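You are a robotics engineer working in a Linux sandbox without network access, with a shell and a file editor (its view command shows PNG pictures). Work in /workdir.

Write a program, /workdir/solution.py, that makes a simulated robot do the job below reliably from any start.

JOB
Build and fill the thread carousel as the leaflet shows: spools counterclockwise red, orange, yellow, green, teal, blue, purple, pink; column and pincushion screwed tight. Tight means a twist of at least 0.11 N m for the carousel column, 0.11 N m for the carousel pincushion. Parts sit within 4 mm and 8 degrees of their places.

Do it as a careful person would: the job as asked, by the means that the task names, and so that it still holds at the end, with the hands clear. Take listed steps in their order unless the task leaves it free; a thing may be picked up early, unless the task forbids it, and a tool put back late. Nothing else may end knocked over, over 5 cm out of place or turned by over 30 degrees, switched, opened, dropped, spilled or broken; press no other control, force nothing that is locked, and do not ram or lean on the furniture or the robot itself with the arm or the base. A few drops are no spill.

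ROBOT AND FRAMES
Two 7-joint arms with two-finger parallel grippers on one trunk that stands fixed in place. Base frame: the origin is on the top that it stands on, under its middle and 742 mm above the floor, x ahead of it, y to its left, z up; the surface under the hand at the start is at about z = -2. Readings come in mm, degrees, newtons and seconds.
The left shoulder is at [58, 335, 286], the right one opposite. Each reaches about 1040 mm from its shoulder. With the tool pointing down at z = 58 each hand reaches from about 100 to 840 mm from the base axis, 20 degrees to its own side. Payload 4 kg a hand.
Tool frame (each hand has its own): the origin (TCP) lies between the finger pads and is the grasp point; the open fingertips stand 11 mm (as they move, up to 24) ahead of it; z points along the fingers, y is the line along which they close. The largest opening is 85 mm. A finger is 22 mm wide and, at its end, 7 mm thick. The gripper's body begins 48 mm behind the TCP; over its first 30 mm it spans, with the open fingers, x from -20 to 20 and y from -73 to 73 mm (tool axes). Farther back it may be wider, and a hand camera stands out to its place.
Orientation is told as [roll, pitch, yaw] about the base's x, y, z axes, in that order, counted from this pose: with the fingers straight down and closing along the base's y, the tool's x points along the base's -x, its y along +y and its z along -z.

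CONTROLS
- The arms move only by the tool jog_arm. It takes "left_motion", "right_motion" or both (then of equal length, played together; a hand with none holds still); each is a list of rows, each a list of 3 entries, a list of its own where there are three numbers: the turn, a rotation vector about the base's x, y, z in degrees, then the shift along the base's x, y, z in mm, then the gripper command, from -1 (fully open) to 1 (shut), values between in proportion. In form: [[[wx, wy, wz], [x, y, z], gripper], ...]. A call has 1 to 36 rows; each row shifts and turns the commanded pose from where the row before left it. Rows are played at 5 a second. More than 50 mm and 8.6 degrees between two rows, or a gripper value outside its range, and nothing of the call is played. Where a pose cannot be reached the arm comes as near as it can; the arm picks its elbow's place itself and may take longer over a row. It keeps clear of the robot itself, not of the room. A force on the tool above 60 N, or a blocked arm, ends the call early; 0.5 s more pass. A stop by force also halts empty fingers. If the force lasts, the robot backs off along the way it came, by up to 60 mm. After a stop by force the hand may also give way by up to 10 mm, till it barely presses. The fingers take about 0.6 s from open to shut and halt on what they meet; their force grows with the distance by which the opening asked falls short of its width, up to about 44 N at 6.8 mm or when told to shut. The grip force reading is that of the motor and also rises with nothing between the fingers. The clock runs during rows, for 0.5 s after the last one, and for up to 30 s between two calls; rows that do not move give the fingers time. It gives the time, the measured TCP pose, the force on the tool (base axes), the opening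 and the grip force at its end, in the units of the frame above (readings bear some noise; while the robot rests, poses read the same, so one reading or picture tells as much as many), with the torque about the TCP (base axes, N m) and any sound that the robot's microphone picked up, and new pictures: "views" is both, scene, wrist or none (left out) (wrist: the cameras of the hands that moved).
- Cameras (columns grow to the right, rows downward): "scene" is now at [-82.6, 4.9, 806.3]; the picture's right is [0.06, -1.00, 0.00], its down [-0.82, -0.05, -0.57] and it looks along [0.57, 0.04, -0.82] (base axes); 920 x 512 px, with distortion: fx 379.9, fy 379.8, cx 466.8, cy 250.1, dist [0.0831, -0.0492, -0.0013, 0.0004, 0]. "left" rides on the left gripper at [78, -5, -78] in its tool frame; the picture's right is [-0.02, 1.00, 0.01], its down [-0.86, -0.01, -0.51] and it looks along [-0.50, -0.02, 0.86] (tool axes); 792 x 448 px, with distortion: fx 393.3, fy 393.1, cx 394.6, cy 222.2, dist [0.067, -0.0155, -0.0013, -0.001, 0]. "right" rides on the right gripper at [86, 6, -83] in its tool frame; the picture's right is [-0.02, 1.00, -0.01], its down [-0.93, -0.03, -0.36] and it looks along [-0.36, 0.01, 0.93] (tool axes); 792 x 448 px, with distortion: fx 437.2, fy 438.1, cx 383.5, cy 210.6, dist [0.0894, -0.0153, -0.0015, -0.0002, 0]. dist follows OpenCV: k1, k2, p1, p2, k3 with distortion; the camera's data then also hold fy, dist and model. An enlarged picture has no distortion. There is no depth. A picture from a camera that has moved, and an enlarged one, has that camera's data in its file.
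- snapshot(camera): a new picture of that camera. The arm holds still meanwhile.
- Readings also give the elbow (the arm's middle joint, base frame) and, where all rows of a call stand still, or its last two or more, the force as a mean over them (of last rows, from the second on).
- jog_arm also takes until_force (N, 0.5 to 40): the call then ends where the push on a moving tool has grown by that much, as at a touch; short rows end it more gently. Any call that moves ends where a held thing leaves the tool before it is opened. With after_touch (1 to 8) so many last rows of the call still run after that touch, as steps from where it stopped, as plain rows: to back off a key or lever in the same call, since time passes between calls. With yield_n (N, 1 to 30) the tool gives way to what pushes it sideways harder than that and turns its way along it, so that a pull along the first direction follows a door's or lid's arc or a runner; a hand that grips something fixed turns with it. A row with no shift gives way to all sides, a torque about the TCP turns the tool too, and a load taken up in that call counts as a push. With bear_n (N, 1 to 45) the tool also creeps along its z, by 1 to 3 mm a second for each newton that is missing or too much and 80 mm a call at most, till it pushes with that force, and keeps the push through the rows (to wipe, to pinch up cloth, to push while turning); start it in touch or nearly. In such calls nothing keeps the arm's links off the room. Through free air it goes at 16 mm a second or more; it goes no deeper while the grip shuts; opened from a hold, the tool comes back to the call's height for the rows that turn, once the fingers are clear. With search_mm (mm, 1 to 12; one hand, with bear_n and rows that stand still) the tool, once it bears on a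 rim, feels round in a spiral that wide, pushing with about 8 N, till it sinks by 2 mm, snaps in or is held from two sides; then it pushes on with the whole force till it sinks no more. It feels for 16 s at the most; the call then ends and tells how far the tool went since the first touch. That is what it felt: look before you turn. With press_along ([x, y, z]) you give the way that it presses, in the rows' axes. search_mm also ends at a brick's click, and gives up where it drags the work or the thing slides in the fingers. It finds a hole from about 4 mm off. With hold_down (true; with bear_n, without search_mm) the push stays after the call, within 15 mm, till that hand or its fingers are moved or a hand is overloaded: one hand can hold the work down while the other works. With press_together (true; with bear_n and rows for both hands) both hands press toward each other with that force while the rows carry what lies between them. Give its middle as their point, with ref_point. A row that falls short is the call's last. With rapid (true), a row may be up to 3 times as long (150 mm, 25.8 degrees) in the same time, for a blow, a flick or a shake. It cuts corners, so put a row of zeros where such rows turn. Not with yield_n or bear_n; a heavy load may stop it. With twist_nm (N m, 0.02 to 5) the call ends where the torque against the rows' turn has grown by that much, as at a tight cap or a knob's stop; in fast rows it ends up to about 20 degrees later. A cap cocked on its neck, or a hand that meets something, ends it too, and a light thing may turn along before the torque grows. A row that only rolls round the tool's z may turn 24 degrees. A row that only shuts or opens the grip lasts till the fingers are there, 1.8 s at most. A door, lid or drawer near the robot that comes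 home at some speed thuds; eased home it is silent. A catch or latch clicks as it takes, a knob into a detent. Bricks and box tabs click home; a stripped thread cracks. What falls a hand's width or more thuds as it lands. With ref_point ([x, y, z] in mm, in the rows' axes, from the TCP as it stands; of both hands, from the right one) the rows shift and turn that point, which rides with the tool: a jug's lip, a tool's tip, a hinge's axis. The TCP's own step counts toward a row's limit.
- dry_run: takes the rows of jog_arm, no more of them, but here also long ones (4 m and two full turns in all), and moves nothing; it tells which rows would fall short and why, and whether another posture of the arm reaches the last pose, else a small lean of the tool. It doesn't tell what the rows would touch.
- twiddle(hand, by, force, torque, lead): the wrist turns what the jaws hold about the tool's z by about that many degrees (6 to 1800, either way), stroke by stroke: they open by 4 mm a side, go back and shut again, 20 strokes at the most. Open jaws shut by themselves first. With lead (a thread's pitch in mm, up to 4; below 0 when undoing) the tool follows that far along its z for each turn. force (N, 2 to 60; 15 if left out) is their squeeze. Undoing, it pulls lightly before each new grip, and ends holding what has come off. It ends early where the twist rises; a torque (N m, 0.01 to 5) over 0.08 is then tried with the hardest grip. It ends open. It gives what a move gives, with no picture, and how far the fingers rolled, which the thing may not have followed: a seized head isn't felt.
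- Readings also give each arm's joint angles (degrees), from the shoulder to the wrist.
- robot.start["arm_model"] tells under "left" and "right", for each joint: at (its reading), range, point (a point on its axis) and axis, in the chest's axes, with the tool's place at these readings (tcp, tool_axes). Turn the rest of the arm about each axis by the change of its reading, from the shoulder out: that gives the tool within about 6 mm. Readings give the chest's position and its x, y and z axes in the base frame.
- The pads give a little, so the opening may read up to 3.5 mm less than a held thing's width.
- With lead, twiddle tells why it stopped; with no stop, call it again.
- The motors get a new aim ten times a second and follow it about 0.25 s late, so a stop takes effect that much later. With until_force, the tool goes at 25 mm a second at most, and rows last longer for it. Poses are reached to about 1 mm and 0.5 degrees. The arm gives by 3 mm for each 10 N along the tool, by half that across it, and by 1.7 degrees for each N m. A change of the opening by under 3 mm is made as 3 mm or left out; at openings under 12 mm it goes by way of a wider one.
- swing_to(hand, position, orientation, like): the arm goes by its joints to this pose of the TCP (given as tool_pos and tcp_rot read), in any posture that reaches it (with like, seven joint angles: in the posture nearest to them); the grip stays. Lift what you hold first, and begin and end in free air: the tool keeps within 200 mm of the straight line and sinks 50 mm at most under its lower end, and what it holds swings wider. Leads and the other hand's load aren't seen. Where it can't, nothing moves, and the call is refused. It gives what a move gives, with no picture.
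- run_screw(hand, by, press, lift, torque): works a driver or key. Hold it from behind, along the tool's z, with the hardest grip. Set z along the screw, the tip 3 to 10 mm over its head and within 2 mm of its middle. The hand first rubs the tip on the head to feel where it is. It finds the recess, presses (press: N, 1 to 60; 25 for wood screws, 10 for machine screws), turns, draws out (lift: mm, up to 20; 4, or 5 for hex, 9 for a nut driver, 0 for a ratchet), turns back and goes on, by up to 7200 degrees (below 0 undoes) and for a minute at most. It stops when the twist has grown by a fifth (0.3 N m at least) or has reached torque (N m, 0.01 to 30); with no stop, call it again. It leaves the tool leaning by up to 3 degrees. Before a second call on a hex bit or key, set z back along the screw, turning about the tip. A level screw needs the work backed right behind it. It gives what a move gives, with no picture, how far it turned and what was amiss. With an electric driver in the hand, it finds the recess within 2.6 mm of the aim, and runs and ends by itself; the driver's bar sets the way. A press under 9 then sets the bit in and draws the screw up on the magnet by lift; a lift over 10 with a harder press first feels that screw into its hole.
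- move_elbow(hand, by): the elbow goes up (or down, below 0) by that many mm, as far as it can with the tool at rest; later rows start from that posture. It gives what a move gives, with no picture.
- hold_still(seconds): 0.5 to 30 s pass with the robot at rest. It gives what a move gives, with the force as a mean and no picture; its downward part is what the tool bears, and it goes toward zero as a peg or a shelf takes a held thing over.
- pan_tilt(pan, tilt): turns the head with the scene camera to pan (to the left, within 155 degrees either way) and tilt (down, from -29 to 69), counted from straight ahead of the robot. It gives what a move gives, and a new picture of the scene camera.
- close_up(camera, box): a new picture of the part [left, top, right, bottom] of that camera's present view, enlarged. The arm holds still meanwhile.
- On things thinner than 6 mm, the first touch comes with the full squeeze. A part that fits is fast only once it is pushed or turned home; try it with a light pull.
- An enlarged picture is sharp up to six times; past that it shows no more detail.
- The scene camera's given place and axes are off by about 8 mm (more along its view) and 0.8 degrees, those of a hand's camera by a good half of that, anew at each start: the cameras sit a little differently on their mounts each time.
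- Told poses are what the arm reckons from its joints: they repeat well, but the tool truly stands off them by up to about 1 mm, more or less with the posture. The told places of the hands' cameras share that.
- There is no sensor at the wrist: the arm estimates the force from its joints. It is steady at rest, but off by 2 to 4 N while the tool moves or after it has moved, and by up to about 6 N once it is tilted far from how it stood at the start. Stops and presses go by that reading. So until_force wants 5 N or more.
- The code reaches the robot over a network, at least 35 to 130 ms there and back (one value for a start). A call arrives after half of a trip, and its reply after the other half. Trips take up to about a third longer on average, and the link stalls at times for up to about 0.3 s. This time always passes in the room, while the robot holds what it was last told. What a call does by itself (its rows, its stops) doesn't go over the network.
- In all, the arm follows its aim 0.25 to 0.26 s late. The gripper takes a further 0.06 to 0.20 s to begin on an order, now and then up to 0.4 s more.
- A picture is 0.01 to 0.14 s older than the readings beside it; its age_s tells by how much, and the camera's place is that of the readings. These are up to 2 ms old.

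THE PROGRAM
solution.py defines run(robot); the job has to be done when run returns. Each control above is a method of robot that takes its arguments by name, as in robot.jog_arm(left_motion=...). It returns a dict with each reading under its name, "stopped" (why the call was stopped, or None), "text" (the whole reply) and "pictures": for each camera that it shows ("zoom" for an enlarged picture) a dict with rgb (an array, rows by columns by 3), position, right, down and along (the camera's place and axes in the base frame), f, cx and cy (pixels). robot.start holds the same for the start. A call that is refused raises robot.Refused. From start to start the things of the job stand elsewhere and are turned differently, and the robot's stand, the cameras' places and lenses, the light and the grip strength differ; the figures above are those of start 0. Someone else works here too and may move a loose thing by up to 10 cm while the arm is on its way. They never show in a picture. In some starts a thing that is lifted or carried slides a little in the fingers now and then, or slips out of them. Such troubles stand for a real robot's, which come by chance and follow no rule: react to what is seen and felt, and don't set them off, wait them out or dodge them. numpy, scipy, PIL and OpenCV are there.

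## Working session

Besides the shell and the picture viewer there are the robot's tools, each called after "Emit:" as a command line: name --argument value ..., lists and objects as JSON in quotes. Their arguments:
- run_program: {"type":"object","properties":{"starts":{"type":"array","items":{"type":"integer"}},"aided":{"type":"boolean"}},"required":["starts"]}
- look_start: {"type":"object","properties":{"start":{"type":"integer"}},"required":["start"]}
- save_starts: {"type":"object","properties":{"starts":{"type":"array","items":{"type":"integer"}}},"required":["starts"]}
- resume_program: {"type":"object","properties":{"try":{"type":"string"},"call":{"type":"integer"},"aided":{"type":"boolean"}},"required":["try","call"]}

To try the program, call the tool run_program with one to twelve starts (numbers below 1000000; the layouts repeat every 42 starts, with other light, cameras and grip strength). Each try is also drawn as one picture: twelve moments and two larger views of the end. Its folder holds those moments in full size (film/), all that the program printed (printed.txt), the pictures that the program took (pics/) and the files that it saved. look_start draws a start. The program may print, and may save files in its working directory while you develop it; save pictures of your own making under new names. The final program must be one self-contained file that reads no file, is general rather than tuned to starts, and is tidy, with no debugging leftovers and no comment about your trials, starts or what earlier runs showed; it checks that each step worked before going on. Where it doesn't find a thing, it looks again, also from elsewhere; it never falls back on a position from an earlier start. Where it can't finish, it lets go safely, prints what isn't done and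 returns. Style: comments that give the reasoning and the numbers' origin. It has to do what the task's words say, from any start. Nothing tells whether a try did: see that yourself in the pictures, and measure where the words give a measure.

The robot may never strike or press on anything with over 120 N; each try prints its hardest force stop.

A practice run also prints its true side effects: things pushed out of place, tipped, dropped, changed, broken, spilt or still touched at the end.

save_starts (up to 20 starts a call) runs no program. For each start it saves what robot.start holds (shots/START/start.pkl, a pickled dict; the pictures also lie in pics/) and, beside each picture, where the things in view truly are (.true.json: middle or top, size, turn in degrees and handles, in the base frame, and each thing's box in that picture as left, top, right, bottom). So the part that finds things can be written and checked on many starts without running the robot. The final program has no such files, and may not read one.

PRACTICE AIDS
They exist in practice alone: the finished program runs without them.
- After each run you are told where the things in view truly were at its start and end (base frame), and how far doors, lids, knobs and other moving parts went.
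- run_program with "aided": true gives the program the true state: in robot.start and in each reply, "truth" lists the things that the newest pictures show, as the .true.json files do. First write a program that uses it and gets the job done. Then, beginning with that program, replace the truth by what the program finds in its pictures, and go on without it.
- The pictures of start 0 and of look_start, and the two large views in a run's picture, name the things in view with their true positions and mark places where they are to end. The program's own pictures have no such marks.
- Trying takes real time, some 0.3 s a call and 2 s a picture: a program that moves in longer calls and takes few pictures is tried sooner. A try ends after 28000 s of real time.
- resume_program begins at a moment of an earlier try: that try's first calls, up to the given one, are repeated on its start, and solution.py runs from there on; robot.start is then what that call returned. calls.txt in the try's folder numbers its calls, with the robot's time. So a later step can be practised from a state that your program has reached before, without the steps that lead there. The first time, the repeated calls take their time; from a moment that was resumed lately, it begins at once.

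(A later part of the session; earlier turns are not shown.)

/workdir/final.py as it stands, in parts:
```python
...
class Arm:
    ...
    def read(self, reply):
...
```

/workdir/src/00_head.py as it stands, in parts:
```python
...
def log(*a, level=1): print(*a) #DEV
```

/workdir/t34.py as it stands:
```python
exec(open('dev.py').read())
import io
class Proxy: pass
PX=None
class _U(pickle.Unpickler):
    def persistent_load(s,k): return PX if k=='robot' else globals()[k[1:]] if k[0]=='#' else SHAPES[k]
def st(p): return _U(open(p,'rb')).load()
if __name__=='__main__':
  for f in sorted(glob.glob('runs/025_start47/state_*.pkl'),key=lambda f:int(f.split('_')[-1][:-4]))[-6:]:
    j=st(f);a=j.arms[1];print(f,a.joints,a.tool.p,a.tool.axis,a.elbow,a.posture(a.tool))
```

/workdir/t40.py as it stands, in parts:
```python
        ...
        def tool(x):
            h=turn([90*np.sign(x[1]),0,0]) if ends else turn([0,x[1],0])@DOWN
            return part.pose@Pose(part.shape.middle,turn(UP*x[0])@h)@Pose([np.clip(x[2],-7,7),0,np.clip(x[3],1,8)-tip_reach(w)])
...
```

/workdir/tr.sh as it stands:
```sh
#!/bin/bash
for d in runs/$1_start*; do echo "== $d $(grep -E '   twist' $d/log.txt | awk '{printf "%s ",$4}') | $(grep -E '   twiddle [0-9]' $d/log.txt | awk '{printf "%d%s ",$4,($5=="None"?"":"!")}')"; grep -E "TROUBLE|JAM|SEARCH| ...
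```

Emit:
run_program --starts '[20,21,22,23,24,25,26,27,28,29]'

```text
start 20: the program ran to its end; ended at 1338 s after 608 calls; force stops 0; side effects: none; picture: runs/031_start20/film.png
truly, at the start (base frame, mm): carousel base middle [513.0, -11.0, 45.0], turned 79.0 degrees; bearing ring middle [640.0, -304.0, 13.0], turned -3.0 degrees; large turntable middle [476.0, -277.0, 27.0], turned 148.0 degrees; carousel spool middle [511.0, 180.0, 29.0], turned 33.0 degrees; carousel spool middle [473.0, 146.0, 29.0], turned 170.0 degrees; carousel spool middle [371.0, 132.0, 29.0], turned -56.0 degrees; carousel spool middle [508.0, 269.0, 29.0], turned -77.0 degrees; carousel spool middle [549.0, 306.0, 29.0], turned 11.0 degrees; carousel spool middle [400.0, 32.0, 29.0], turned 152.0 degrees; carousel spool middle [602.0, 209.0, 29.0], turned 29.0 degrees; carousel spool middle [403.0, 223.0, 29.0], turned -121.0 degrees; small turntable middle [406.0, 361.0, 21.0], turned 2.0 degrees; carousel bobbin middle [370.0, -100.0, 9.0], turned 85.0 degrees; carousel thimble middle [383.0, 80.0, 18.0], turned 137.0 degrees; carousel bobbin middle [661.0, -160.0, 13.0], turned -125.0 degrees; carousel thimble middle [618.0, 137.0, 18.0], turned -7.0 degrees
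truly, at the end (base frame, mm): carousel base middle [514.0, -12.0, 45.0], turned 67.0 degrees; bearing ring middle [513.0, -11.0, 33.0], turned 16.0 degrees; large turntable middle [514.0, -12.0, 59.0], turned 168.0 degrees; carousel spool middle [571.0, 25.0, 70.0], turned 16.0 degrees; carousel spool middle [528.0, 55.0, 70.0], turned 152.0 degrees; carousel spool middle [477.0, 46.0, 70.0], turned -56.0 degrees; carousel spool middle [448.0, 3.0, 70.0], turned -155.0 degrees; carousel spool middle [456.0, -48.0, 70.0], turned -38.0 degrees; carousel spool middle [499.0, -78.0, 70.0], turned 131.0 degrees; carousel spool middle [551.0, -69.0, 70.0], turned 18.0 degrees; carousel spool middle [580.0, -27.0, 70.0], turned 169.0 degrees; small turntable middle [514.0, -12.0, 134.0], turned -49.0 degrees; carousel bobbin middle [471.0, -20.0, 134.0], turned 174.0 degrees; carousel thimble middle [557.0, -4.0, 139.0], turned -154.0 degrees; carousel bobbin middle [528.0, 29.0, 134.0], turned -116.0 degrees; carousel thimble middle [485.0, 21.0, 139.0], turned -34.0 degrees
[608] END 20 of 20

start 21: the program ran to its end; ended at 1244 s after 605 calls; force stops 0; side effects: none; picture: runs/031_start21/film.png
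truly, at the start (base frame, mm): carousel base middle [540.0, 68.0, 39.0], turned 78.0 degrees; bearing ring middle [557.0, -66.0, 7.0], turned -58.0 degrees; large turntable middle [440.0, -192.0, 21.0], turned -59.0 degrees; carousel spool middle [390.0, 65.0, 23.0], turned -167.0 degrees; carousel spool middle [565.0, 367.0, 23.0], turned 132.0 degrees; carousel spool middle [685.0, 475.0, 6.0], turned -177.0 degrees; carousel spool middle [397.0, 186.0, 23.0], turned 99.0 degrees; carousel spool middle [440.0, 257.0, 23.0], turned 48.0 degrees; carousel spool middle [617.0, 436.0, 23.0], turned 0.0 degrees; carousel spool middle [659.0, 118.0, 23.0], turned 74.0 degrees; carousel spool middle [393.0, 255.0, 23.0], turned -37.0 degrees; small turntable middle [417.0, 360.0, 15.0], turned -152.0 degrees; carousel bobbin middle [624.0, -267.0, 7.0], turned -11.0 degrees; carousel thimble middle [536.0, 434.0, 12.0], turned -61.0 degrees; carousel bobbin middle [646.0, -23.0, 7.0], turned -15.0 degrees; carousel thimble middle [547.0, 234.0, 12.0], turned -79.0 degrees
truly, at the end (base frame, mm): carousel base middle [540.0, 69.0, 39.0], turned 71.0 degrees; large turntable middle [540.0, 69.0, 53.0], turned -36.0 degrees; carousel spool middle [580.0, 124.0, 64.0], turned -152.0 degrees; carousel spool middle [530.0, 136.0, 64.0], turned 96.0 degrees; carousel spool middle [485.0, 110.0, 64.0], turned -90.0 degrees; carousel spool middle [473.0, 59.0, 64.0], turned 74.0 degrees; carousel spool middle [500.0, 14.0, 64.0], turned 31.0 degrees; carousel spool middle [550.0, 2.0, 64.0], turned -46.0 degrees; carousel spool middle [594.0, 29.0, 64.0], turned 67.0 degrees; carousel spool middle [607.0, 80.0, 64.0], turned -82.0 degrees; small turntable middle [540.0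, 69.0, 128.0], turned 165.0 degrees; carousel bobbin middle [551.0, 27.0, 128.0], turned 53.0 degrees; carousel thimble middle [509.0, 38.0, 133.0], turned -28.0 degrees; carousel bobbin middle [498.0, 80.0, 128.0], turned 10.0 degrees; carousel thimble middle [582.0, 57.0, 133.0], turned -77.0 degrees; carousel bobbin middle [571.0, 99.0, 128.0], turned 105.0 degrees
[605] END 20 of 20

start 22: the program ran to its end; ended at 1277 s after 595 calls; force stops 0; side effects: none; picture: runs/031_start22/film.png
truly, at the start (base frame, mm): carousel base middle [500.0, -44.0, 46.0], turned -17.0 degrees; bearing ring middle [662.0, -233.0, 14.0], turned 54.0 degrees; large turntable middle [475.0, -348.0, 28.0], turned -61.0 degrees; carousel spool middle [619.0, 91.0, 30.0], turned 180.0 degrees; carousel spool middle [494.0, 97.0, 30.0], turned 42.0 degrees; carousel spool middle [629.0, -11.0, 30.0], turned 40.0 degrees; carousel spool middle [478.0, 171.0, 30.0], turned -17.0 degrees; carousel spool middle [376.0, 43.0, 30.0], turned -103.0 degrees; carousel spool middle [529.0, 299.0, 30.0], turned -54.0 degrees; carousel spool middle [594.0, 190.0, 30.0], turned -34.0 degrees; carousel spool middle [433.0, 169.0, 30.0], turned 0.0 degrees; small turntable middle [381.0, 249.0, 22.0], turned -94.0 degrees; carousel bobbin middle [648.0, -67.0, 14.0], turned -17.0 degrees; carousel thimble middle [361.0, 113.0, 19.0], turned 82.0 degrees; carousel bobbin middle [527.0, -204.0, 14.0], turned 116.0 degrees; carousel thimble middle [651.0, 181.0, 8.0], turned 92.0 degrees
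truly, at the end (base frame, mm): carousel base middle [499.0, -45.0, 46.0], turned -20.0 degrees; bearing ring middle [499.0, -44.0, 34.0], turned 70.0 degrees; large turntable middle [499.0, -45.0, 60.0], turned -31.0 degrees; carousel spool middle [534.0, 13.0, 71.0], turned 169.0 degrees; carousel spool middle [483.0, 21.0, 71.0], turned 30.0 degrees; carousel spool middle [441.0, -9.0, 71.0], turned 59.0 degrees; carousel spool middle [433.0, -61.0, 71.0], turned -58.0 degrees; carousel spool middle [463.0, -102.0, 71.0], turned -106.0 degrees; carousel spool middle [515.0, -110.0, 71.0], turned -96.0 degrees; carousel spool middle [556.0, -80.0, 71.0], turned -17.0 degrees; carousel spool middle [564.0, -28.0, 71.0], turned -32.0 degrees; small turntable middle [499.0, -45.0, 135.0], turned -126.0 degrees; carousel bobbin middle [473.0, -80.0, 135.0], turned -8.0 degrees; carousel thimble middle [525.0, -9.0, 140.0], turned 79.0 degrees; carousel bobbin middle [542.0, -49.0, 135.0], turned 112.0 degrees; carousel thimble middle [516.0, -84.0, 140.0], turned 175.0 degrees
[595] END 20 of 20

start 23: the program ran to its end; ended at 1333 s after 595 calls; force stops 0; side effects: none; picture: runs/031_start23/film.png
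truly, at the start (base frame, mm): carousel base middle [413.0, -60.0, 38.0], turned 94.0 degrees; bearing ring middle [635.0, -449.0, 6.0], turned -55.0 degrees; large turntable middle [478.0, -333.0, 20.0], turned -10.0 degrees; carousel spool middle [686.0, -64.0, 5.0], turned 79.0 degrees; carousel spool middle [608.0, 200.0, 22.0], turned 24.0 degrees; carousel spool middle [525.0, 284.0, 22.0], turned -166.0 degrees; carousel spool middle [416.0, 115.0, 22.0], turned 136.0 degrees; carousel spool middle [695.0, 248.0, 5.0], turned 78.0 degrees; carousel spool middle [497.0, 153.0, 22.0], turned 164.0 degrees; carousel spool middle [622.0, 50.0, 22.0], turned -134.0 degrees; carousel spool middle [621.0, 289.0, 22.0], turned -17.0 degrees; small turntable middle [418.0, 224.0, 14.0], turned -41.0 degrees; carousel bobbin middle [570.0, -397.0, 6.0], turned 137.0 degrees; carousel thimble middle [574.0, 263.0, 11.0], turned -173.0 degrees; carousel bobbin middle [527.0, -191.0, 6.0], turned 38.0 degrees; carousel thimble middle [679.0, 115.0, -1.0], turned -87.0 degrees
truly, at the end (base frame, mm): carousel base middle [413.0, -60.0, 38.0], turned 90.0 degrees; large turntable middle [413.0, -60.0, 52.0], turned 27.0 degrees; carousel spool middle [434.0, 5.0, 63.0], turned 114.0 degrees; carousel spool middle [383.0, 2.0, 63.0], turned 1.0 degrees; carousel spool middle [349.0, -39.0, 63.0], turned 110.0 degrees; carousel spool middle [352.0, -90.0, 63.0], turned 111.0 degrees; carousel spool middle [391.0, -125.0, 63.0], turned 83.0 degrees; carousel spool middle [443.0, -121.0, 63.0], turned 148.0 degrees; carousel spool middle [478.0, -81.0, 63.0], turned 159.0 degrees; carousel spool middle [474.0, -29.0, 63.0], turned -59.0 degrees; small turntable middle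 [413.0, -59.0, 127.0], turned -61.0 degrees; carousel bobbin middle [369.0, -58.0, 127.0], turned -177.0 degrees; carousel thimble middle [391.0, -21.0, 132.0], turned 133.0 degrees; carousel bobbin middle [435.0, -22.0, 127.0], turned 64.0 degrees; carousel thimble middle [456.0, -61.0, 132.0], turned 36.0 degrees; carousel bobbin middle [433.0, -98.0, 127.0], turned -72.0 degrees
[595] END 20 of 20

start 24: the program ran to its end; ended at 1178 s after 535 calls; force stops 0; side effects: none; picture: runs/031_start24/film.png
truly, at the start (base frame, mm): carousel base middle [464.0, 27.0, 40.0], turned 84.0 degrees; bearing ring middle [627.0, -295.0, 9.0], turned -169.0 degrees; large turntable middle [466.0, -224.0, 23.0], turned -153.0 degrees; carousel spool middle [399.0, 457.0, 7.0], turned 179.0 degrees; carousel spool middle [582.0, 278.0, 25.0], turned 30.0 degrees; carousel spool middle [523.0, 243.0, 25.0], turned -152.0 degrees; carousel spool middle [331.0, 192.0, 25.0], turned -171.0 degrees; carousel spool middle [573.0, 373.0, 25.0], turned -5.0 degrees; carousel spool middle [534.0, 321.0, 25.0], turned 86.0 degrees; carousel spool middle [485.0, 461.0, 7.0], turned 5.0 degrees; carousel spool middle [469.0, 177.0, 25.0], turned 75.0 degrees; small turntable middle [376.0, 328.0, 17.0], turned -49.0 degrees; carousel bobbin middle [625.0, -91.0, 9.0], turned 111.0 degrees; carousel thimble middle [442.0, 260.0, 14.0], turned -37.0 degrees; carousel bobbin middle [593.0, -126.0, 9.0], turned 3.0 degrees; carousel thimble middle [335.0, 107.0, 14.0], turned -5.0 degrees
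truly, at the end (base frame, mm): carousel base middle [464.0, 27.0, 40.0], turned 82.0 degrees; large turntable middle [464.0, 27.0, 55.0], turned -133.0 degrees; carousel spool middle [511.0, 77.0, 66.0], turned -29.0 degrees; carousel spool middle [463.0, 95.0, 66.0], turned -3.0 degrees; carousel spool middle [415.0, 74.0, 66.0], turned -157.0 degrees; carousel spool middle [397.0, 26.0, 66.0], turned 177.0 degrees; carousel spool middle [418.0, -22.0, 66.0], turned -56.0 degrees; carousel spool middle [466.0, -40.0, 66.0], turned 44.0 degrees; carousel spool middle [514.0, -20.0, 66.0], turned 160.0 degrees; carousel spool middle [533.0, 29.0, 66.0], turned 43.0 degrees; small turntable middle [465.0, 27.0, 130.0], turned -89.0 degrees; carousel bobbin middle [465.0, -16.0, 130.0], turned 140.0 degrees; carousel thimble middle [503.0, 6.0, 135.0], turned -59.0 degrees; carousel bobbin middle [426.0, 48.0, 130.0], turned -9.0 degrees; carousel thimble middle [464.0, 71.0, 135.0], turned 54.0 degrees; carousel bobbin middle [502.0, 50.0, 130.0], turned 27.0 degrees
[535] END 20 of 20

start 25: the program ran to its end; ended at 1296 s after 620 calls; force stops 0; side effects: none; picture: runs/031_start25/film.png
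truly, at the start (base frame, mm): carousel base middle [491.0, 110.0, 40.0], turned 104.0 degrees; bearing ring middle [663.0, -189.0, 9.0], turned 120.0 degrees; large turntable middle [479.0, -146.0, 23.0], turned -14.0 degrees; carousel spool middle [529.0, 436.0, 25.0], turned -27.0 degrees; carousel spool middle [496.0, 358.0, 25.0], turned -10.0 degrees; carousel spool middle [566.0, 303.0, 25.0], turned 114.0 degrees; carousel spool middle [607.0, 251.0, 25.0], turned -76.0 degrees; carousel spool middle [610.0, 426.0, 25.0], turned 74.0 degrees; carousel spool middle [579.0, 366.0, 25.0], turned 60.0 degrees; carousel spool middle [455.0, 287.0, 25.0], turned 38.0 degrees; carousel spool middle [470.0, 228.0, 25.0], turned -15.0 degrees; small turntable middle [363.0, 400.0, 17.0], turned 79.0 degrees; carousel bobbin middle [583.0, -57.0, 9.0], turned -122.0 degrees; carousel thimble middle [369.0, 167.0, 14.0], turned 72.0 degrees; carousel bobbin middle [615.0, -77.0, 9.0], turned -131.0 degrees; carousel thimble middle [403.0, 272.0, 14.0], turned -54.0 degrees
truly, at the end (base frame, mm): carousel base middle [491.0, 111.0, 40.0], turned 96.0 degrees; bearing ring middle [491.0, 111.0, 29.0], turned 144.0 degrees; large turntable middle [491.0, 111.0, 55.0], turned 3.0 degrees; carousel spool middle [536.0, 161.0, 66.0], turned -64.0 degrees; carousel spool middle [487.0, 178.0, 66.0], turned -35.0 degrees; carousel spool middle [440.0, 156.0, 66.0], turned 89.0 degrees; carousel spool middle [422.0, 107.0, 66.0], turned -142.0 degrees; carousel spool middle [446.0, 60.0, 66.0], turned 19.0 degrees; carousel spool middle [495.0, 43.0, 66.0], turned 15.0 degrees; carousel spool middle [541.0, 65.0, 66.0], turned 21.0 degrees; carousel spool middle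 [558.0, 115.0, 66.0], turned -81.0 degrees; small turntable middle [491.0, 111.0, 130.0], turned 32.0 degrees; carousel bobbin middle [452.0, 131.0, 130.0], turned -132.0 degrees; carousel thimble middle [489.0, 154.0, 135.0], turned -155.0 degrees; carousel bobbin middle [492.0, 67.0, 130.0], turned -129.0 degrees; carousel thimble middle [529.0, 90.0, 135.0], turned -71.0 degrees
[620] END 20 of 20

start 26: the program ran to its end; ended at 1072 s after 490 calls; force stops 0; side effects: none; picture: runs/031_start26/film.png
truly, at the start (base frame, mm): carousel base middle [523.0, 150.0, 45.0], turned -141.0 degrees; bearing ring middle [644.0, -257.0, 14.0], turned -82.0 degrees; large turntable middle [470.0, -153.0, 28.0], turned -128.0 degrees; carousel spool middle [410.0, 275.0, 30.0], turned -162.0 degrees; carousel spool middle [482.0, 278.0, 30.0], turned 3.0 degrees; carousel spool middle [488.0, 476.0, 30.0], turned -174.0 degrees; carousel spool middle [556.0, 291.0, 30.0], turned -93.0 degrees; carousel spool middle [486.0, 349.0, 30.0], turned 82.0 degrees; carousel spool middle [570.0, 433.0, 30.0], turned 8.0 degrees; carousel spool middle [554.0, 387.0, 30.0], turned -53.0 degrees; carousel spool middle [511.0, 403.0, 30.0], turned -86.0 degrees; small turntable middle [378.0, 401.0, 22.0], turned 116.0 degrees; carousel bobbin middle [371.0, -57.0, 14.0], turned -46.0 degrees; carousel thimble middle [347.0, 205.0, 19.0], turned -143.0 degrees; carousel bobbin middle [345.0, 45.0, 14.0], turned -59.0 degrees; carousel thimble middle [596.0, -71.0, 19.0], turned -150.0 degrees
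truly, at the end (base frame, mm): carousel base middle [521.0, 150.0, 45.0], turned -152.0 degrees; large turntable middle [522.0, 150.0, 60.0], turned -119.0 degrees; carousel spool middle [554.0, 210.0, 71.0], turned -170.0 degrees; carousel spool middle [503.0, 215.0, 71.0], turned -15.0 degrees; carousel spool middle [462.0, 182.0, 71.0], turned 157.0 degrees; carousel spool middle [456.0, 131.0, 71.0], turned -81.0 degrees; carousel spool middle [489.0, 91.0, 71.0], turned 45.0 degrees; carousel spool middle [541.0, 85.0, 71.0], turned -45.0 degrees; carousel spool middle [581.0, 118.0, 71.0], turned -63.0 degrees; carousel spool middle [587.0, 169.0, 71.0], turned -155.0 degrees; small turntable middle [522.0, 150.0, 135.0], turned 67.0 degrees; carousel bobbin middle [538.0, 190.0, 135.0], turned -66.0 degrees; carousel thimble middle [505.0, 109.0, 140.0], turned 176.0 degrees; carousel bobbin middle [478.0, 145.0, 135.0], turned -48.0 degrees; carousel thimble middle [495.0, 184.0, 140.0], turned -159.0 degrees; carousel bobbin middle [548.0, 115.0, 135.0], turned -171.0 degrees
[490] END 20 of 20

start 27: the program ran to its end; ended at 1125 s after 524 calls; force stops 0; side effects: none; picture: runs/031_start27/film.png
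truly, at the start (base frame, mm): carousel base middle [474.0, -44.0, 45.0], turned 80.0 degrees; bearing ring middle [507.0, -184.0, 13.0], turned -89.0 degrees; large turntable middle [476.0, -328.0, 27.0], turned 64.0 degrees; carousel spool middle [586.0, 269.0, 29.0], turned -23.0 degrees; carousel spool middle [686.0, 214.0, 12.0], turned -95.0 degrees; carousel spool middle [527.0, 333.0, 29.0], turned -19.0 degrees; carousel spool middle [446.0, 88.0, 29.0], turned -69.0 degrees; carousel spool middle [595.0, 85.0, 29.0], turned -9.0 degrees; carousel spool middle [634.0, 276.0, 29.0], turned -58.0 degrees; carousel spool middle [591.0, 175.0, 29.0], turned 72.0 degrees; carousel spool middle [363.0, 162.0, 29.0], turned 28.0 degrees; small turntable middle [410.0, 277.0, 21.0], turned -157.0 degrees; carousel bobbin middle [568.0, -186.0, 13.0], turned 99.0 degrees; carousel thimble middle [370.0, 85.0, 18.0], turned -73.0 degrees; carousel bobbin middle [527.0, 100.0, 13.0], turned 11.0 degrees; carousel thimble middle [527.0, 210.0, 18.0], turned -132.0 degrees
truly, at the end (base frame, mm): carousel base middle [473.0, -44.0, 45.0], turned 78.0 degrees; bearing ring middle [473.0, -44.0, 33.0], turned -73.0 degrees; large turntable middle [473.0, -44.0, 59.0], turned 93.0 degrees; carousel spool middle [518.0, 7.0, 70.0], turned -55.0 degrees; carousel spool middle [470.0, 24.0, 70.0], turned 114.0 degrees; carousel spool middle [423.0, 2.0, 70.0], turned -41.0 degrees; carousel spool middle [406.0, -47.0, 70.0], turned -91.0 degrees; carousel spool middle [428.0, -94.0, 70.0], turned -32.0 degrees; carousel spool middle [477.0, -112.0, 70.0], turned -111.0 degrees; carousel spool middle [524.0, -89.0, 70.0], turned 80.0 degrees; carousel spool middle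 [542.0, -40.0, 70.0], turned -13.0 degrees; small turntable middle [473.0, -44.0, 134.0], turned 165.0 degrees; carousel bobbin middle [431.0, -33.0, 134.0], turned 125.0 degrees; carousel thimble middle [461.0, -2.0, 139.0], turned -28.0 degrees; carousel bobbin middle [504.0, -13.0, 134.0], turned -27.0 degrees; carousel thimble middle [515.0, -56.0, 139.0], turned -126.0 degrees
[524] END 20 of 20

start 28: the program ran to its end; ended at 66 s after 32 calls; force stops 0; side effects: none; picture: runs/031_start28/film.png
truly, at the start (base frame, mm): carousel base middle [398.0, -55.0, 44.0], turned 40.0 degrees; bearing ring middle [804.0, -187.0, 9.0], turned 13.0 degrees; large turntable middle [588.0, -242.0, 26.0], turned 137.0 degrees; carousel spool middle [336.0, 353.0, 28.0], turned -66.0 degrees; carousel spool middle [391.0, 113.0, 28.0], turned 115.0 degrees; carousel spool middle [307.0, 248.0, 28.0], turned 148.0 degrees; carousel spool middle [274.0, 65.0, 28.0], turned 61.0 degrees; carousel spool middle [388.0, 209.0, 28.0], turned -37.0 degrees; carousel spool middle [414.0, 294.0, 28.0], turned 3.0 degrees; carousel spool middle [460.0, 287.0, 11.0], turned -47.0 degrees; carousel spool middle [280.0, 186.0, 28.0], turned -67.0 degrees; small turntable middle [159.0, 205.0, 20.0], turned 82.0 degrees; carousel bobbin middle [617.0, -59.0, 12.0], turned -174.0 degrees; carousel thimble middle [484.0, 157.0, 17.0], turned -77.0 degrees; carousel bobbin middle [344.0, 82.0, 12.0], turned 162.0 degrees; carousel thimble middle [277.0, 142.0, 17.0], turned 48.0 degrees
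truly, at the end (base frame, mm): carousel base middle [398.0, -55.0, 44.0], turned 40.0 degrees; bearing ring middle [804.0, -187.0, 9.0], turned 13.0 degrees; large turntable middle [588.0, -242.0, 26.0], turned 137.0 degrees; carousel spool middle [336.0, 353.0, 28.0], turned -66.0 degrees; carousel spool middle [391.0, 113.0, 28.0], turned 115.0 degrees; carousel spool middle [307.0, 248.0, 28.0], turned 148.0 degrees; carousel spool middle [274.0, 65.0, 28.0], turned 61.0 degrees; carousel spool middle [388.0, 209.0, 28.0], turned -37.0 degrees; carousel spool middle [414.0, 294.0, 28.0], turned 3.0 degrees; carousel spool middle [460.0, 287.0, 11.0], turned -47.0 degrees; carousel spool middle [280.0, 186.0, 28.0], turned -67.0 degrees; small turntable middle [159.0, 205.0, 20.0], turned 82.0 degrees; carousel bobbin middle [617.0, -59.0, 12.0], turned -174.0 degrees; carousel thimble middle [484.0, 157.0, 17.0], turned -77.0 degrees; carousel bobbin middle [344.0, 82.0, 12.0], turned 162.0 degrees; carousel thimble middle [277.0, 142.0, 17.0], turned 48.0 degrees
Stopped because the mat is not in view. Not yet on the carousel: bearing ring, large turntable, red spool, orange spool, yellow spool, green spool, teal spool, blue spool, purple spool, pink spool, column, small turntable, bobbin, bobbin, bobbin, thimble, thimble, thimble, collar, pincushion.
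[32] END 0 of 20

start 29: the program ran to its end; ended at 1508 s after 656 calls; force stops 0; side effects: none; picture: runs/031_start29/film.png
truly, at the start (base frame, mm): carousel base middle [502.0, -7.0, 43.0], turned -86.0 degrees; bearing ring middle [602.0, -336.0, 11.0], turned 103.0 degrees; large turntable middle [450.0, -258.0, 25.0], turned 130.0 degrees; carousel spool middle [490.0, 237.0, 27.0], turned -3.0 degrees; carousel spool middle [588.0, 352.0, 27.0], turned -96.0 degrees; carousel spool middle [576.0, 132.0, 27.0], turned 18.0 degrees; carousel spool middle [452.0, 311.0, 27.0], turned -15.0 degrees; carousel spool middle [530.0, 269.0, 27.0], turned 110.0 degrees; carousel spool middle [646.0, 189.0, 27.0], turned -90.0 degrees; carousel spool middle [663.0, 79.0, 27.0], turned -53.0 degrees; carousel spool middle [417.0, 268.0, 27.0], turned 117.0 degrees; small turntable middle [482.0, 382.0, 19.0], turned -77.0 degrees; carousel bobbin middle [385.0, -110.0, 11.0], turned 26.0 degrees; carousel thimble middle [461.0, 156.0, 16.0], turned -62.0 degrees; carousel bobbin middle [347.0, 23.0, 1.0], turned -19.0 degrees; carousel thimble middle [346.0, 188.0, 5.0], turned -84.0 degrees
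truly, at the end (base frame, mm): carousel base middle [501.0, -8.0, 43.0], turned -92.0 degrees; large turntable middle [501.0, -8.0, 57.0], turned 156.0 degrees; carousel spool middle [529.0, 54.0, 68.0], turned -25.0 degrees; carousel spool middle [477.0, 55.0, 68.0], turned -100.0 degrees; carousel spool middle [440.0, 20.0, 68.0], turned 44.0 degrees; carousel spool middle [437.0, -32.0, 68.0], turned -99.0 degrees; carousel spool middle [473.0, -70.0, 68.0], turned 65.0 degrees; carousel spool middle [525.0, -71.0, 68.0], turned -114.0 degrees; carousel spool middle [564.0, -35.0, 68.0], turned -28.0 degrees; carousel spool middle [565.0, 16.0, 68.0], turned 73.0 degrees; small turntable middle [502.0, -8.0, 132.0], turned -131.0 degrees; carousel bobbin middle [544.0, -16.0, 132.0], turned 48.0 degrees; carousel thimble middle [531.0, 25.0, 137.0], turned -59.0 degrees; carousel bobbin middle [488.0, 34.0, 132.0], turned -78.0 degrees; carousel thimble middle [516.0, -49.0, 137.0], turned 78.0 degrees; carousel bobbin middle [473.0, -40.0, 132.0], turned 68.0 degrees
[656] END 20 of 20
```

View /workdir/runs/031_start28/film.png

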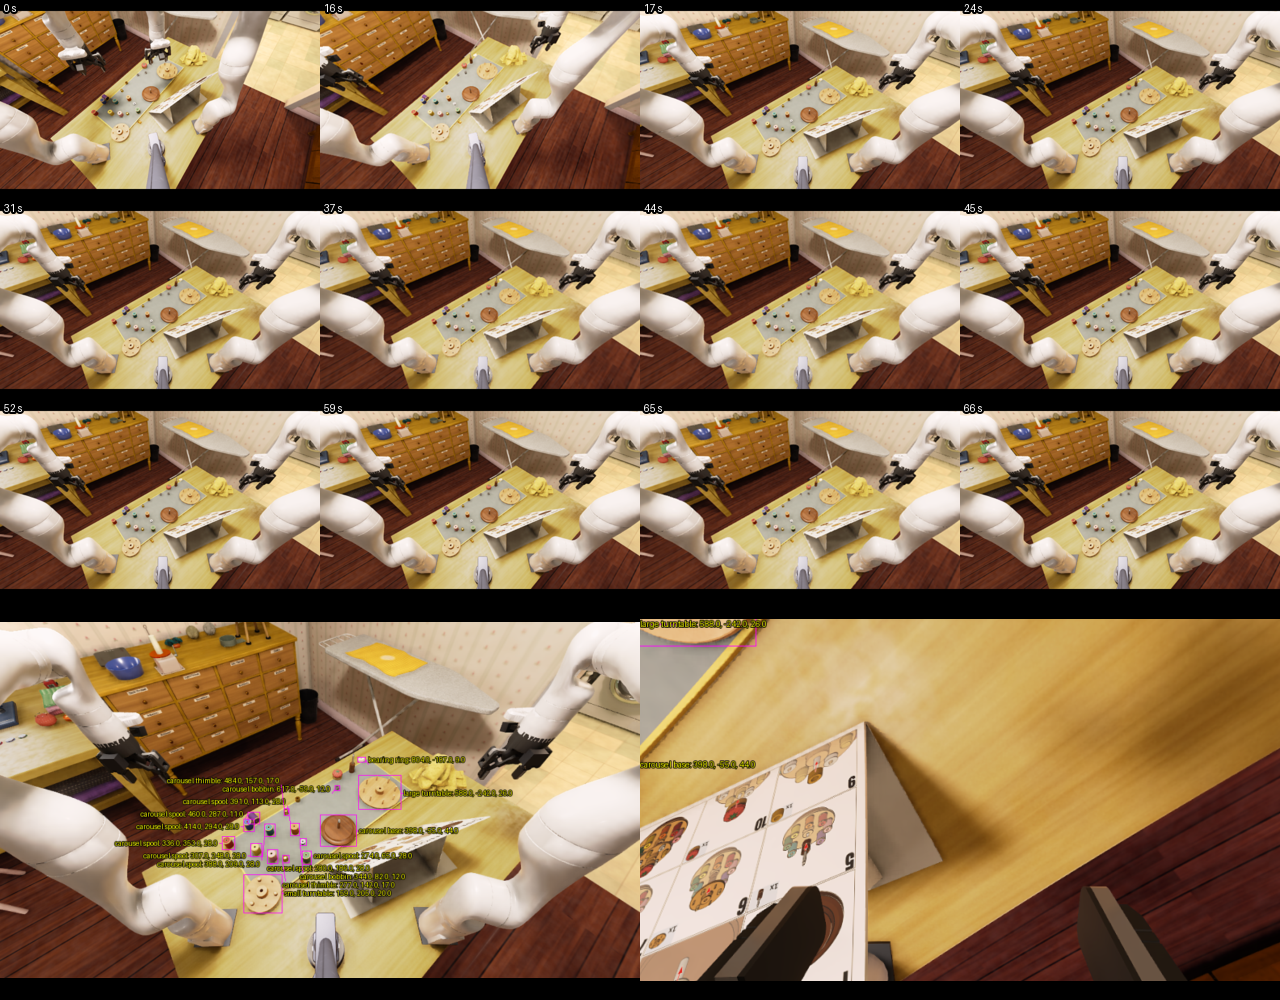

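```bash
cd /workdir; ./tr.sh 031; ls runs/031_start28 runs/031_start28/pics | head -40; head -8 runs/031_start28/log.txt; grep -hE "\] (mat|easel) " runs/03*/log.txt | cut -c8- | paste - - | head -30
```

```text
== runs/031_start20 0.25 0.37 0.74  | 910 682! 890 540! 
[425 879s] TROUBLE the thimble is not where it was
== runs/031_start21 0.46 0.69  | 900 605! 910 502! 
[311 532s] TROUBLE the column slipped out of the fingers
[540 1023s] TROUBLE the left hand has no free way to [517.  79. 210.]
== runs/031_start22 0.48 0.62  | 920 656! 920 502! 
[483 966s] TROUBLE the thimble slipped out of the fingers
== runs/031_start23 0.09 0.11 0.10 0.80  | 940 721! 2! 930 502! 
== runs/031_start24 0.23 0.26 0.21 0.70  | 920 720! 16! 920 502! 
== runs/031_start25 0.21 0.19 0.21 0.76  | 900 682! 2! 920 502! 
[150 300s] TROUBLE the red spool is not where it was
[435 888s] TROUBLE the left hand has no free way to [623. -84.  81.]
[563 1087s] TROUBLE the left hand has no free way to [658. -37. 109.]
== runs/031_start26 0.29 0.76  | 890 543! 1020 414! 
[279 487s] SEARCH column [-0.  -1.   4.2]
== runs/031_start27 0.23 0.24 0.20 0.74  | 920 682! 1! 930 501! 
== runs/031_start28  | 
[4 17s] TROUBLE the mat is not in view
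[8 24s] TROUBLE the mat is not in view
[12 31s] TROUBLE the mat is not in view
[16 38s] TROUBLE the mat is not in view
[20 45s] TROUBLE the mat is not in view
[24 52s] TROUBLE the mat is not in view
[28 59s] TROUBLE the mat is not in view
[32 66s] TROUBLE the mat is not in view
== runs/031_start29 0.22 0.21 0.20 0.75  | 910 721! 2! 910 502! 
[282 486s] TROUBLE the column slipped out of the fingers
[348 670s] TROUBLE no column is in view
runs/031_start28:
calls.txt
film
film.png
log.txt
pics
pics.pkl
printed.txt
solution.py
state_12.pkl
state_16.pkl
state_20.pkl
state_24.pkl
state_28.pkl
state_32.pkl
state_4.pkl
state_8.pkl

runs/031_start28/pics:
000_left.json
000_left.png
000_right.json
000_right.png
000_scene.json
000_scene.png
005_scene.json
005_scene.png
006_zoom.json
006_zoom.png
010_scene.json
010_scene.png
011_zoom.json
011_zoom.png
015_scene.json
015_scene.png
016_zoom.json
016_zoom.png
020_scene.json
020_scene.png
021_zoom.json
[1 8s] left [-28.8  10.8  -2.5  95.8   0.4  73.3  26.6]
[2 16s] right [-17.4  10.7  11.2  96.1  -2.   73.4  29. ]
[4 17s] TROUBLE the mat is not in view
[4 17s] checkpoint trouble
[5 22s] left [-28.8  10.8  -2.4  95.8   0.4  73.3  26.1]
[6 23s] right [-17.4  10.6  11.2  96.   -2.   73.6  29. ]
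[8 24s] TROUBLE the mat is not in view
[8 24s] checkpoint trouble
 mat 0.54 [467.4   4.6  12.4]	 easel 0.43 [283.6 -51.5   2.4]
] mat 0.66 [461.4  13.1   8.7]	] easel 0.59 [280.  -47.   -1.3]
 mat 0.53 [495.2  85.7   7.7]	 easel 0.47 [276.7  29.2  -2.3]
] mat 0.61 [497.8  92.4   3.9]	] easel 0.57 [277.6  29.1  -6.1]
 mat 0.44 [503.8  73.9  12.7]	 easel 0.5 [284.9 -15.4   2.7]
] mat 0.62 [491.   88.9   6.6]	] easel 0.6 [281.3  -5.4  -3.4]
 mat 0.51 [480.3   9.5   6.8]	 easel 0.49 [270.8  11.9  -3.2]
] mat 0.48 [485.7   0.4   4.3]	] easel 0.61 [273.2   4.3  -5.7]
 mat 0.48 [520.4 -14.2   8.2]	 easel 0.52 [303.8 -31.1  -1.8]
] mat 0.49 [518.7 -13.5   0.6]	] easel 0.6 [305.1 -28.6  -9.4]
 mat 0.62 [490.  -29.5   9.4]	 easel 0.49 [287.4 -18.1  -0.6]
] mat 0.64 [484.1 -33.3   6.4]	] easel 0.58 [281.5 -23.5  -3.6]
 mat 0.53 [489.  -34.9   7.2]	 easel 0.66 [290.  -21.1  -2.8]
] mat 0.59 [509.6 -49.5   4.1]	] easel 0.64 [301.7 -29.6  -5.9]
 mat 0.53 [492.5  -9.3   9.2]	 easel 0.45 [281.1  56.5  -0.8]
] mat 0.53 [484.1 -38.6   4.9]	] easel 0.57 [276.4  33.3  -5.1]
 mat 0.55 [536.8  45.7  10.7]	 easel 0.41 [312.4  -3.3   0.7]
] mat 0.69 [518.2  57.9   2.5]	] easel 0.62 [297.1   7.4  -7.5]
 mat 0.47 [429.1  30.5   7.3]	 easel 0.44 [249.3 -24.3  -2.7]
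] mat 0.61 [442.8  33.    0.1]	] easel 0.59 [260.1 -19.9  -9.9]
 mat 0.52 [508.8  31.6   9.9]	 easel 0.51 [290.3  11.6  -0.1]
] mat 0.55 [516.6  19.3   7.3]	] easel 0.66 [298.    8.   -2.7]
 mat 0.45 [504.2  63.9   7.4]	 easel 0.47 [292.5   8.2  -2.6]
] mat 0.59 [523.2  67.1   0.7]	] easel 0.58 [303.3   6.5  -9.3]
 mat 0.49 [495.8 -42.   10.8]	 easel 0.58 [275.2 -12.9   0.8]
] mat 0.49 [501.1 -66.6   7.8]	] easel 0.6 [290.3 -33.5  -2.2]
 mat 0.48 [494.6 -65.7   8.3]	 easel 0.69 [286.7   2.5  -1.7]
] mat 0.59 [507.8 -76.6  -0.7]	] easel 0.58 [294.3  -7.1 -10.7]
 mat 0.52 [474.5  37.3   6.9]	 easel 0.41 [291.2 -27.7  -3.1]
] mat 0.71 [479.8  39.5   2.5]	] easel 0.62 [293.3 -25.9  -7.5]
```

```bash
cd /workdir && grep -B7 -A7 "no free way" runs/031_start21/log.txt | cut -c1-170; echo; grep -B5 -A8 "no free way" runs/031_start25/log.txt | cut -c1-170; echo; grep -A32 "column slipped" runs/031_start29/log.txt | cut -c1-190; cat t43.py
```

```text
[529 1006s]    down [0.3 0.1 0.6] F [-0.8 -0.8 -0.3]
[532 1009s]    sight small turntable 0.47 pins 0.42 shift [-0.3 -0.3  0.1] spin -0.0 tilt 0.2
[532 1009s]    seated 0.69 off [ 0.2  0.  -0.2] tilt 0.5
[532 1009s] checkpoint 19
[534 1013s] inspect pincushion 0.62 moved [-0.5 -0.   0. ] tilt 0
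[537 1016s] pick pincushion left cost 1.0 open 60 score 0.53 moved [-0.1 -0.1  0.1]
[539 1021s]    grip 44.5 at [0.9 0.3 0.5] F [-0.1 -0.9  0. ]
[540 1023s] TROUBLE the left hand has no free way to [517.  79. 210.]
[540 1023s] checkpoint trouble
[543 1033s]    sight small turntable 0.49 pins 0.53 shift [ 0.8  0.5 -0.3] spin 0.2 tilt 0.1
[545 1034s]    gauge 0.62 foot [-0.2  0.6 19.3] change [ 0.3 -0.2 -6. ] lean [-0.   0.6]
[545 1034s] put down pincushion at [446.2 408.1   6.6] tilt 1 tool [-0.  0. -1.]
[547 1039s]    at [0.1 0.1 0.1] F [-0.9 -1.5 -1.1] joints [ -9.9  37.7   2.3 116.7  -3.   25.5  30.3]
[576 1080s]    sight small turntable 0.50 pins 0.49 shift [-0.3 -0.5  0. ] spin -0.2 tilt 0.2
[576 1080s] survey 1 / 1 14  margin 0

[431 882s]    over [-0.2  0.8 20.6] F [-0.6  1.2  3.1]
[432 885s]    down [0.1 0.7 0.5] F [-0.9  2.5  3.8]
[435 888s]    sight small turntable 0.50 pins 0.49 shift [ 0.5  0.1 -0.2] spin -0.6 tilt 0.1
[435 888s]    seated 0.64 off [0. 0. 0.] tilt 0.4
[435 888s] checkpoint 14
[435 888s] TROUBLE the left hand has no free way to [623. -84.  81.]
[435 888s] checkpoint trouble
[438 896s]    sight small turntable 0.51 pins 0.45 shift [ 1.5  0.9 -0.7] spin 0.5 tilt 0.1
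[466 938s]    sight small turntable 0.45 pins 0.33 shift [-1.7 -0.6  0.7] spin -0.2 tilt 0.1
[466 938s] survey 6 / 6 14  margin 0
[466 938s] checkpoint 14
[468 946s] inspect bobbin 0.71 moved [-1.6  0.2  0. ] tilt 0
[471 951s] pick bobbin left cost 0.4 open 35 score 0.67 moved [0.2 0.  0.6]
[473 954s]    grip 20.7 at [-0.   0.3  0.1] F [-1.2  0.4  3.5]
--
[559 1081s]    over [ 0.2 -0.2 31.5] F [0.1 1.3 1.1]
[560 1084s]    down [-0.   0.1  0.3] F [-0.1  1.4  4.9]
[563 1087s]    sight small turntable 0.49 pins 0.48 shift [ 0.2  0.1 -0. ] spin -0.0 tilt 0.2
[563 1087s]    seated 0.66 off [-0.3  0.  -0.1] tilt 0.8
[563 1087s] checkpoint 19
[563 1087s] TROUBLE the left hand has no free way to [658. -37. 109.]
[563 1087s] checkpoint trouble
[566 1096s]    sight small turntable 0.49 pins 0.48 shift [ 1.7  0.7 -0.5] spin 0.6 tilt 0.1
[592 1135s]    sight small turntable 0.49 pins 0.42 shift [-1.8 -0.5  0.8] spin -0.3 tilt 0.1
[592 1135s] survey 1 / 1 14  margin 0
[592 1135s] checkpoint 19
[594 1142s] inspect pincushion 0.55 moved [ 0.6  1.4 -0.1] tilt 0
[597 1146s] pick pincushion left cost 0.0 open 60 score 0.49 moved [ 0.3 -0.3  0.1]
[599 1150s]    grip 45.6 at [-0.2  0.4  0. ] F [-0.7  2.3  3.1]

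[282 486s] TROUBLE the column slipped out of the fingers
[282 486s] checkpoint trouble
[285 493s]    sight large turntable 0.54 pins 0.51 shift [ 0.4 -0.1 -1.6] spin 0.3 tilt 0.1
[302 507s]    ! jog_arm heard: thud
[311 528s]    sight large turntable 0.55 pins 0.57 shift [-0.6 -0.2  1.2] spin 0.2 tilt 0.1
[311 528s]    small turntable 0.47 [481.5 383.8   3.7] tilt 0
[330 599s]    sight large turntable 0.50 pins 0.53 shift [ 0.  -0.  -0.4] spin -0.1 tilt 0.1
[330 599s]    small turntable 0.47 [481.6 383.6   3.8] tilt 0
[348 670s]    sight large turntable 0.54 pins 0.56 shift [0.1 0.3 0.6] spin -0.0 tilt 0.2
[348 670s]    small turntable 0.49 [482.1 383.5   4.8] tilt 0
[348 670s] survey 9 / 10 30 thimble [344. 188.   6.] t86 e0.6 margin 0
[348 670s] checkpoint 10
[348 670s] TROUBLE no column is in view
[348 670s] checkpoint trouble
[351 708s]    sight large turntable 0.54 pins 0.51 shift [ 0.6 -0.2 -1.5] spin -0.1 tilt 0.1
[375 740s]    sight large turntable 0.54 pins 0.56 shift [-0.8  0.1  1. ] spin 0.2 tilt 0.1
[375 740s]    small turntable 0.47 [481.6 383.8   3.6] tilt 0
[375 740s] survey 10 / 10 14 column [ 522. -510.    8.] t90 e2.9; thimble [345. 188.   6.] t86 e0.8 margin 0
[375 740s] checkpoint 10
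[379 781s] inspect column 0.52 moved [-1.5 -0.2  0.8] tilt 90
[382 786s] pick column right cost 15.6 open 40 score 0.51 moved [ 0.3 -0.   0. ]
[384 792s]    grip 26.1 at [-0.4  0.6  0.4] F [-0.9  2.1 -0.3]
[386 793s]    gauge 0.51 foot [-33.9  -0.5  44.7] change [-0.2 -1.1  0.1] lean [  0.1 -52.6]
[386 793s] put down column at [ 530.5 -277.7    5.8] tilt 0 tool [-0.2  0.8 -0.6]
[388 802s]    at [ 0.2  0.1 -0.3] F [2.1 2.1 0.8] joints [-41.9  69.3 -41.5  79.   -7.5  66.9 121.6]
[392 813s] inspect column 0.49 moved [-0.4  0.2  0. ] tilt 0
[395 815s] pick column right cost 0.0 open 40 score 0.54 moved [-0.1  0.4 -0. ]
[397 822s]    grip 25.7 at [-0.2 -0.7  0.1] F [0.1 0.3 0.5]
[400 827s]    sight large turntable 0.45 pins 0.46 shift [-0.4  0.   0.1] spin 0.1 tilt 0.2
[401 827s]    gauge 0.55 foot [ 0.4 -0.7 61.6] change [0.3 0.1 0.5] lean [0.1 0.5]
[405 831s]    over [-0.8 -0.5 14.6] F [ 1.5  1.3 -0.7]
[406 833s]    down [-0.4 -0.2  5.5] F [ 0.3  1.3 -0.2]
[406 833s] checkpoint screw
# planning-only simulation of fetching parts lying at random places
__name__='x';exec(open('t34.py').read())
import multiprocessing as mp
def log(*a,**k): pass
def sim(seed):
    rng=np.random.default_rng(seed)
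    F=sorted(glob.glob('runs/028_start*/state_*.pkl'))
    while 1:
        j=st(F[rng.integers(len(F))]);b=j.bench
        if b and b.loose and len(b.parts)==21 and not any(a.load for a in j.arms) and not STEPS[j.steps_done][0].period: break
    idx=j.steps_done;shape,col,_,_=STEPS[idx]
    part=[p for p in b.loose if (p.shape,p.colour)==(shape,col)][0]
    while 1:
        R=np.eye(3) if shape is RING or rng.random()<.2 else turn(level(rng.uniform(0,360))*90)
        spot=b.mat.pose.out([rng.uniform(-190,190),rng.uniform(-430,430),0]);spot[2]=b.floor(spot)
        part.pose=resting(shape,R).shifted(spot)
        if gap(part,b.besides(part))>0 and b.headroom(part.skin)>-.5: break
    b.orient(part);t0=time.time();note=f'{seed} {shape.name} {part.middle.round()} t{part.pose.tilt:.0f} off{b.off_mat(part.middle):.0f} ez{b.off_easel(part.middle):.0f} r{norm((part.middle-b.built[0].pose.p)[:2]):.0f}:'
    try:
        for k in range(5):
            able=j.able(part,j.seat(idx)) or j.arms
            pairs=[(max(g[0],12*(a not in able))+norm(part.middle-a.shoulder)/150,a,g) for a in j.arms if (g:=plan_grasp(a,part,b,b.besides(part)))]
            if not pairs:
                if any(plan_grasp(a,part,b,b.built) for a in j.arms): return note+' ok-neighbour'
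                if j.deck.shape.period and any(plan_grasp(a,part,b,[]) for a in j.arms):
                    return note+(' ok-shove' if any(plan_shove(a,b,level(bearing(j.deck.middle-part.middle)+s)) for a in j.arms for s in (0,30,-30,60,-60,90,-90)) else ' NOSHOVE')
                return note+' NOGRASP'
            _,a,(cost,tool,op)=min(pairs,key=lambda p:p[0]);note+=f' {a.side[0]}{cost:.0f}'
            a.aim=plan_view(a,part.middle,170+shape.reach,30,.3,b);a.opening=op
            back=tip_reach(op)-tool.into(part.skin)[:,2].min()+14
            def route(T):
                r=plan_route(a,T,b);m=min(a.posture(t)[2] for x,y in zip([a.aim]+r,r) for t in a.way(x,y,14))
                return f' BEND{m:.0f}' if m<12 else ''
            note+=route(tool.shifted(-back*tool.axis))
            a.load,a.held,a.aim=part,tool.inverse()@part.pose,tool;a.opening=width_of(shape,a.held);a.aim=plan_lift(a,b);note+=f' L{norm((a.aim.p-tool.p)[:2]):.0f}'*bool(norm((a.aim.p-tool.p)[:2])>1)
            if angle(a.held.axis,-UP)<6 and a in able: return note+' ok'
            tool,op=plan_rest(a,b,able);note+=route(tool.shifted(UP*16));part.pose=tool@a.held;a.load=None
            if part.pose.tilt<50: part.pose=Pose([*part.middle[:2],b.mat.pose.p[2]])
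        return note+' LOOP'
    except Trouble as e: return note+f' TROUBLE {e}'
import __main__
for k in ('sim',): setattr(__main__,k,globals()[k])
from collections import Counter
C=Counter()
for s in range(int(sys.argv[1]),int(sys.argv[2])):
    n=sim(s);C[n.split()[-1] if 'TROUBLE' not in n else 'T']+=1
    if not n.split()[-1].startswith('ok') or 'BEND' in n or ' L' in n: print(n,flush=True)
print(C)
```

```bash
cd /workdir && grep -B6 -A2 "column slipped" runs/031_start29/log.txt | cut -c1-190; grep -B6 -A8 "column slipped" runs/031_start21/log.txt | cut -c1-190; sed -n '279,286p;300,303p' runs/031_start29/calls.txt; export OMP_NUM_THREADS=1; cat > t46.py <<'E'
__name__='x';exec(open('t34.py').read())
import re
for f in sorted(glob.glob('runs/03[01]*/log.txt')):
    for l in open(f):
        if 'TROUBLE' in l and 'slipped' in l:
            n=l[1:].split()[0];j=st(f.replace('log.txt',f'state_{n}.pkl'));a=j.active
            print(f[5:-8],l.strip(),a.opening,a.tool.p)
E
timeout 200 python3 t46.py; grep -l thud runs/0[23]*/log.txt | grep -v -E "02[5689]" | while read f; do echo $f; grep thud $f | cut -c1-110; done
```

```text
[273 466s]    seated 0.51 off [ 0.6 -0.1  0.6] tilt 0.0
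[273 466s] checkpoint 10
[276 476s] inspect column 0.49 moved [-0.3 -0.3 -0.1] tilt 0
[279 478s] pick column right cost 0.0 open 40 score 0.51 moved [-0.1  0.5 -0. ]
[281 485s]    grip 26.1 at [-0.1 -0.7 -0.5] F [-0.2  0.9  0.5]
[282 486s]    ! jog_arm stopped in row 5 (right hand): the held thing left the tool; the commanded pose is now the measured one
[282 486s] TROUBLE the column slipped out of the fingers
[282 486s] checkpoint trouble
[285 493s]    sight large turntable 0.54 pins 0.51 shift [ 0.4 -0.1 -1.6] spin 0.3 tilt 0.1
[301 510s]    seated 0.54 off [ 0.2  0.3 -0.2] tilt 0.4
[301 510s] checkpoint 10
[304 520s] inspect column 0.51 moved [-0.2 -0.1 -0.2] tilt 0
[307 522s] pick column right cost 0.0 open 40 score 0.52 moved [ 0.3  0.2 -0. ]
[309 529s]    grip 26.0 at [-0.2 -0.1  0.5] F [-0.3  0.7  0. ]
[311 532s]    ! jog_arm stopped in row 4 (right hand): the held thing left the tool; the commanded pose is now the measured one
[311 532s] TROUBLE the column slipped out of the fingers
[311 532s] checkpoint trouble
[314 538s]    sight large turntable 0.53 pins 0.55 shift [ 1.2  0.3 -1. ] spin 0.2 tilt 0.3
[316 543s]    sight large turntable 0.57 pins 0.58 shift [-0.6 -0.4  1.3] spin -0.3 tilt 0.4
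[316 543s]    seated 0.09 off [ 6.7 -0.4  0. ] tilt 1.3
[318 547s]    sight large turntable 0.55 pins 0.57 shift [-0.2  0.1 -0.2] spin 0.1 tilt 0.3
[318 547s]    seated 0.09 off [8.9 0.3 5.6] tilt 1.2
[345 586s]    sight large turntable 0.57 pins 0.60 shift [ 0.3 -0.3 -0.2] spin -0.1 tilt 0.2
[345 586s]    small turntable 0.54 [417.5 359.3   0.6] tilt 0
279 478.5 s close_up
280 483.5 s jog_arm
281 484.8 s jog_arm
282 486.5 s jog_arm
283 489.2 s jog_arm
284 492.6 s jog_arm
285 492.6 s close_up
286 493.0 s close_up
300 505.2 s jog_arm
301 505.3 s close_up
302 507.0 s jog_arm
303 511.8 s jog_arm
runs/020_start4/log.txt
[507 983s]    ! jog_arm heard: thud stopped in row 18 (right hand): the held thing left the tool; the commande
runs/023_start11/log.txt
[256 437s]    ! jog_arm heard: thud stopped in row 12 (left hand): the held thing left the tool; the commanded
runs/023_start15/log.txt
[475 974s]    ! jog_arm heard: thud stopped in row 10 (left hand): the held thing left the tool; the commanded
runs/023_start19/log.txt
[400 796s]    ! jog_arm heard: thud stopped in row 11 (right hand): the held thing left the tool; the commande
runs/024_start43/log.txt
[298 614s]    ! jog_arm heard: thud
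[549 1243s]    ! jog_arm heard: thud
[611 1363s]    ! jog_arm heard: thud
runs/030_start127/log.txt
[389 848s]    ! jog_arm heard: thud stopped in row 13 (left hand): the held thing left the tool; the commanded
runs/030_start134/log.txt
[260 480s]    ! jog_arm heard: thud stopped in row 13 (left hand): the held thing left the tool; the commanded
runs/031_start29/log.txt
[302 507s]    ! jog_arm heard: thudTraceback (most recent call last):
  File "/workdir/t46.py", line 6, in <module>
    n=l[1:].split()[0];j=st(f.replace('log.txt',f'state_{n}.pkl'));a=j.active
                         ~~^^^^^^^^^^^^^^^^^^^^^^^^^^^^^^^^^^^^^^^
  File "<string>", line 7, in st
FileNotFoundError: [Errno 2] No such file or directory: 'runs/030_start127/state_389.pkl'
```

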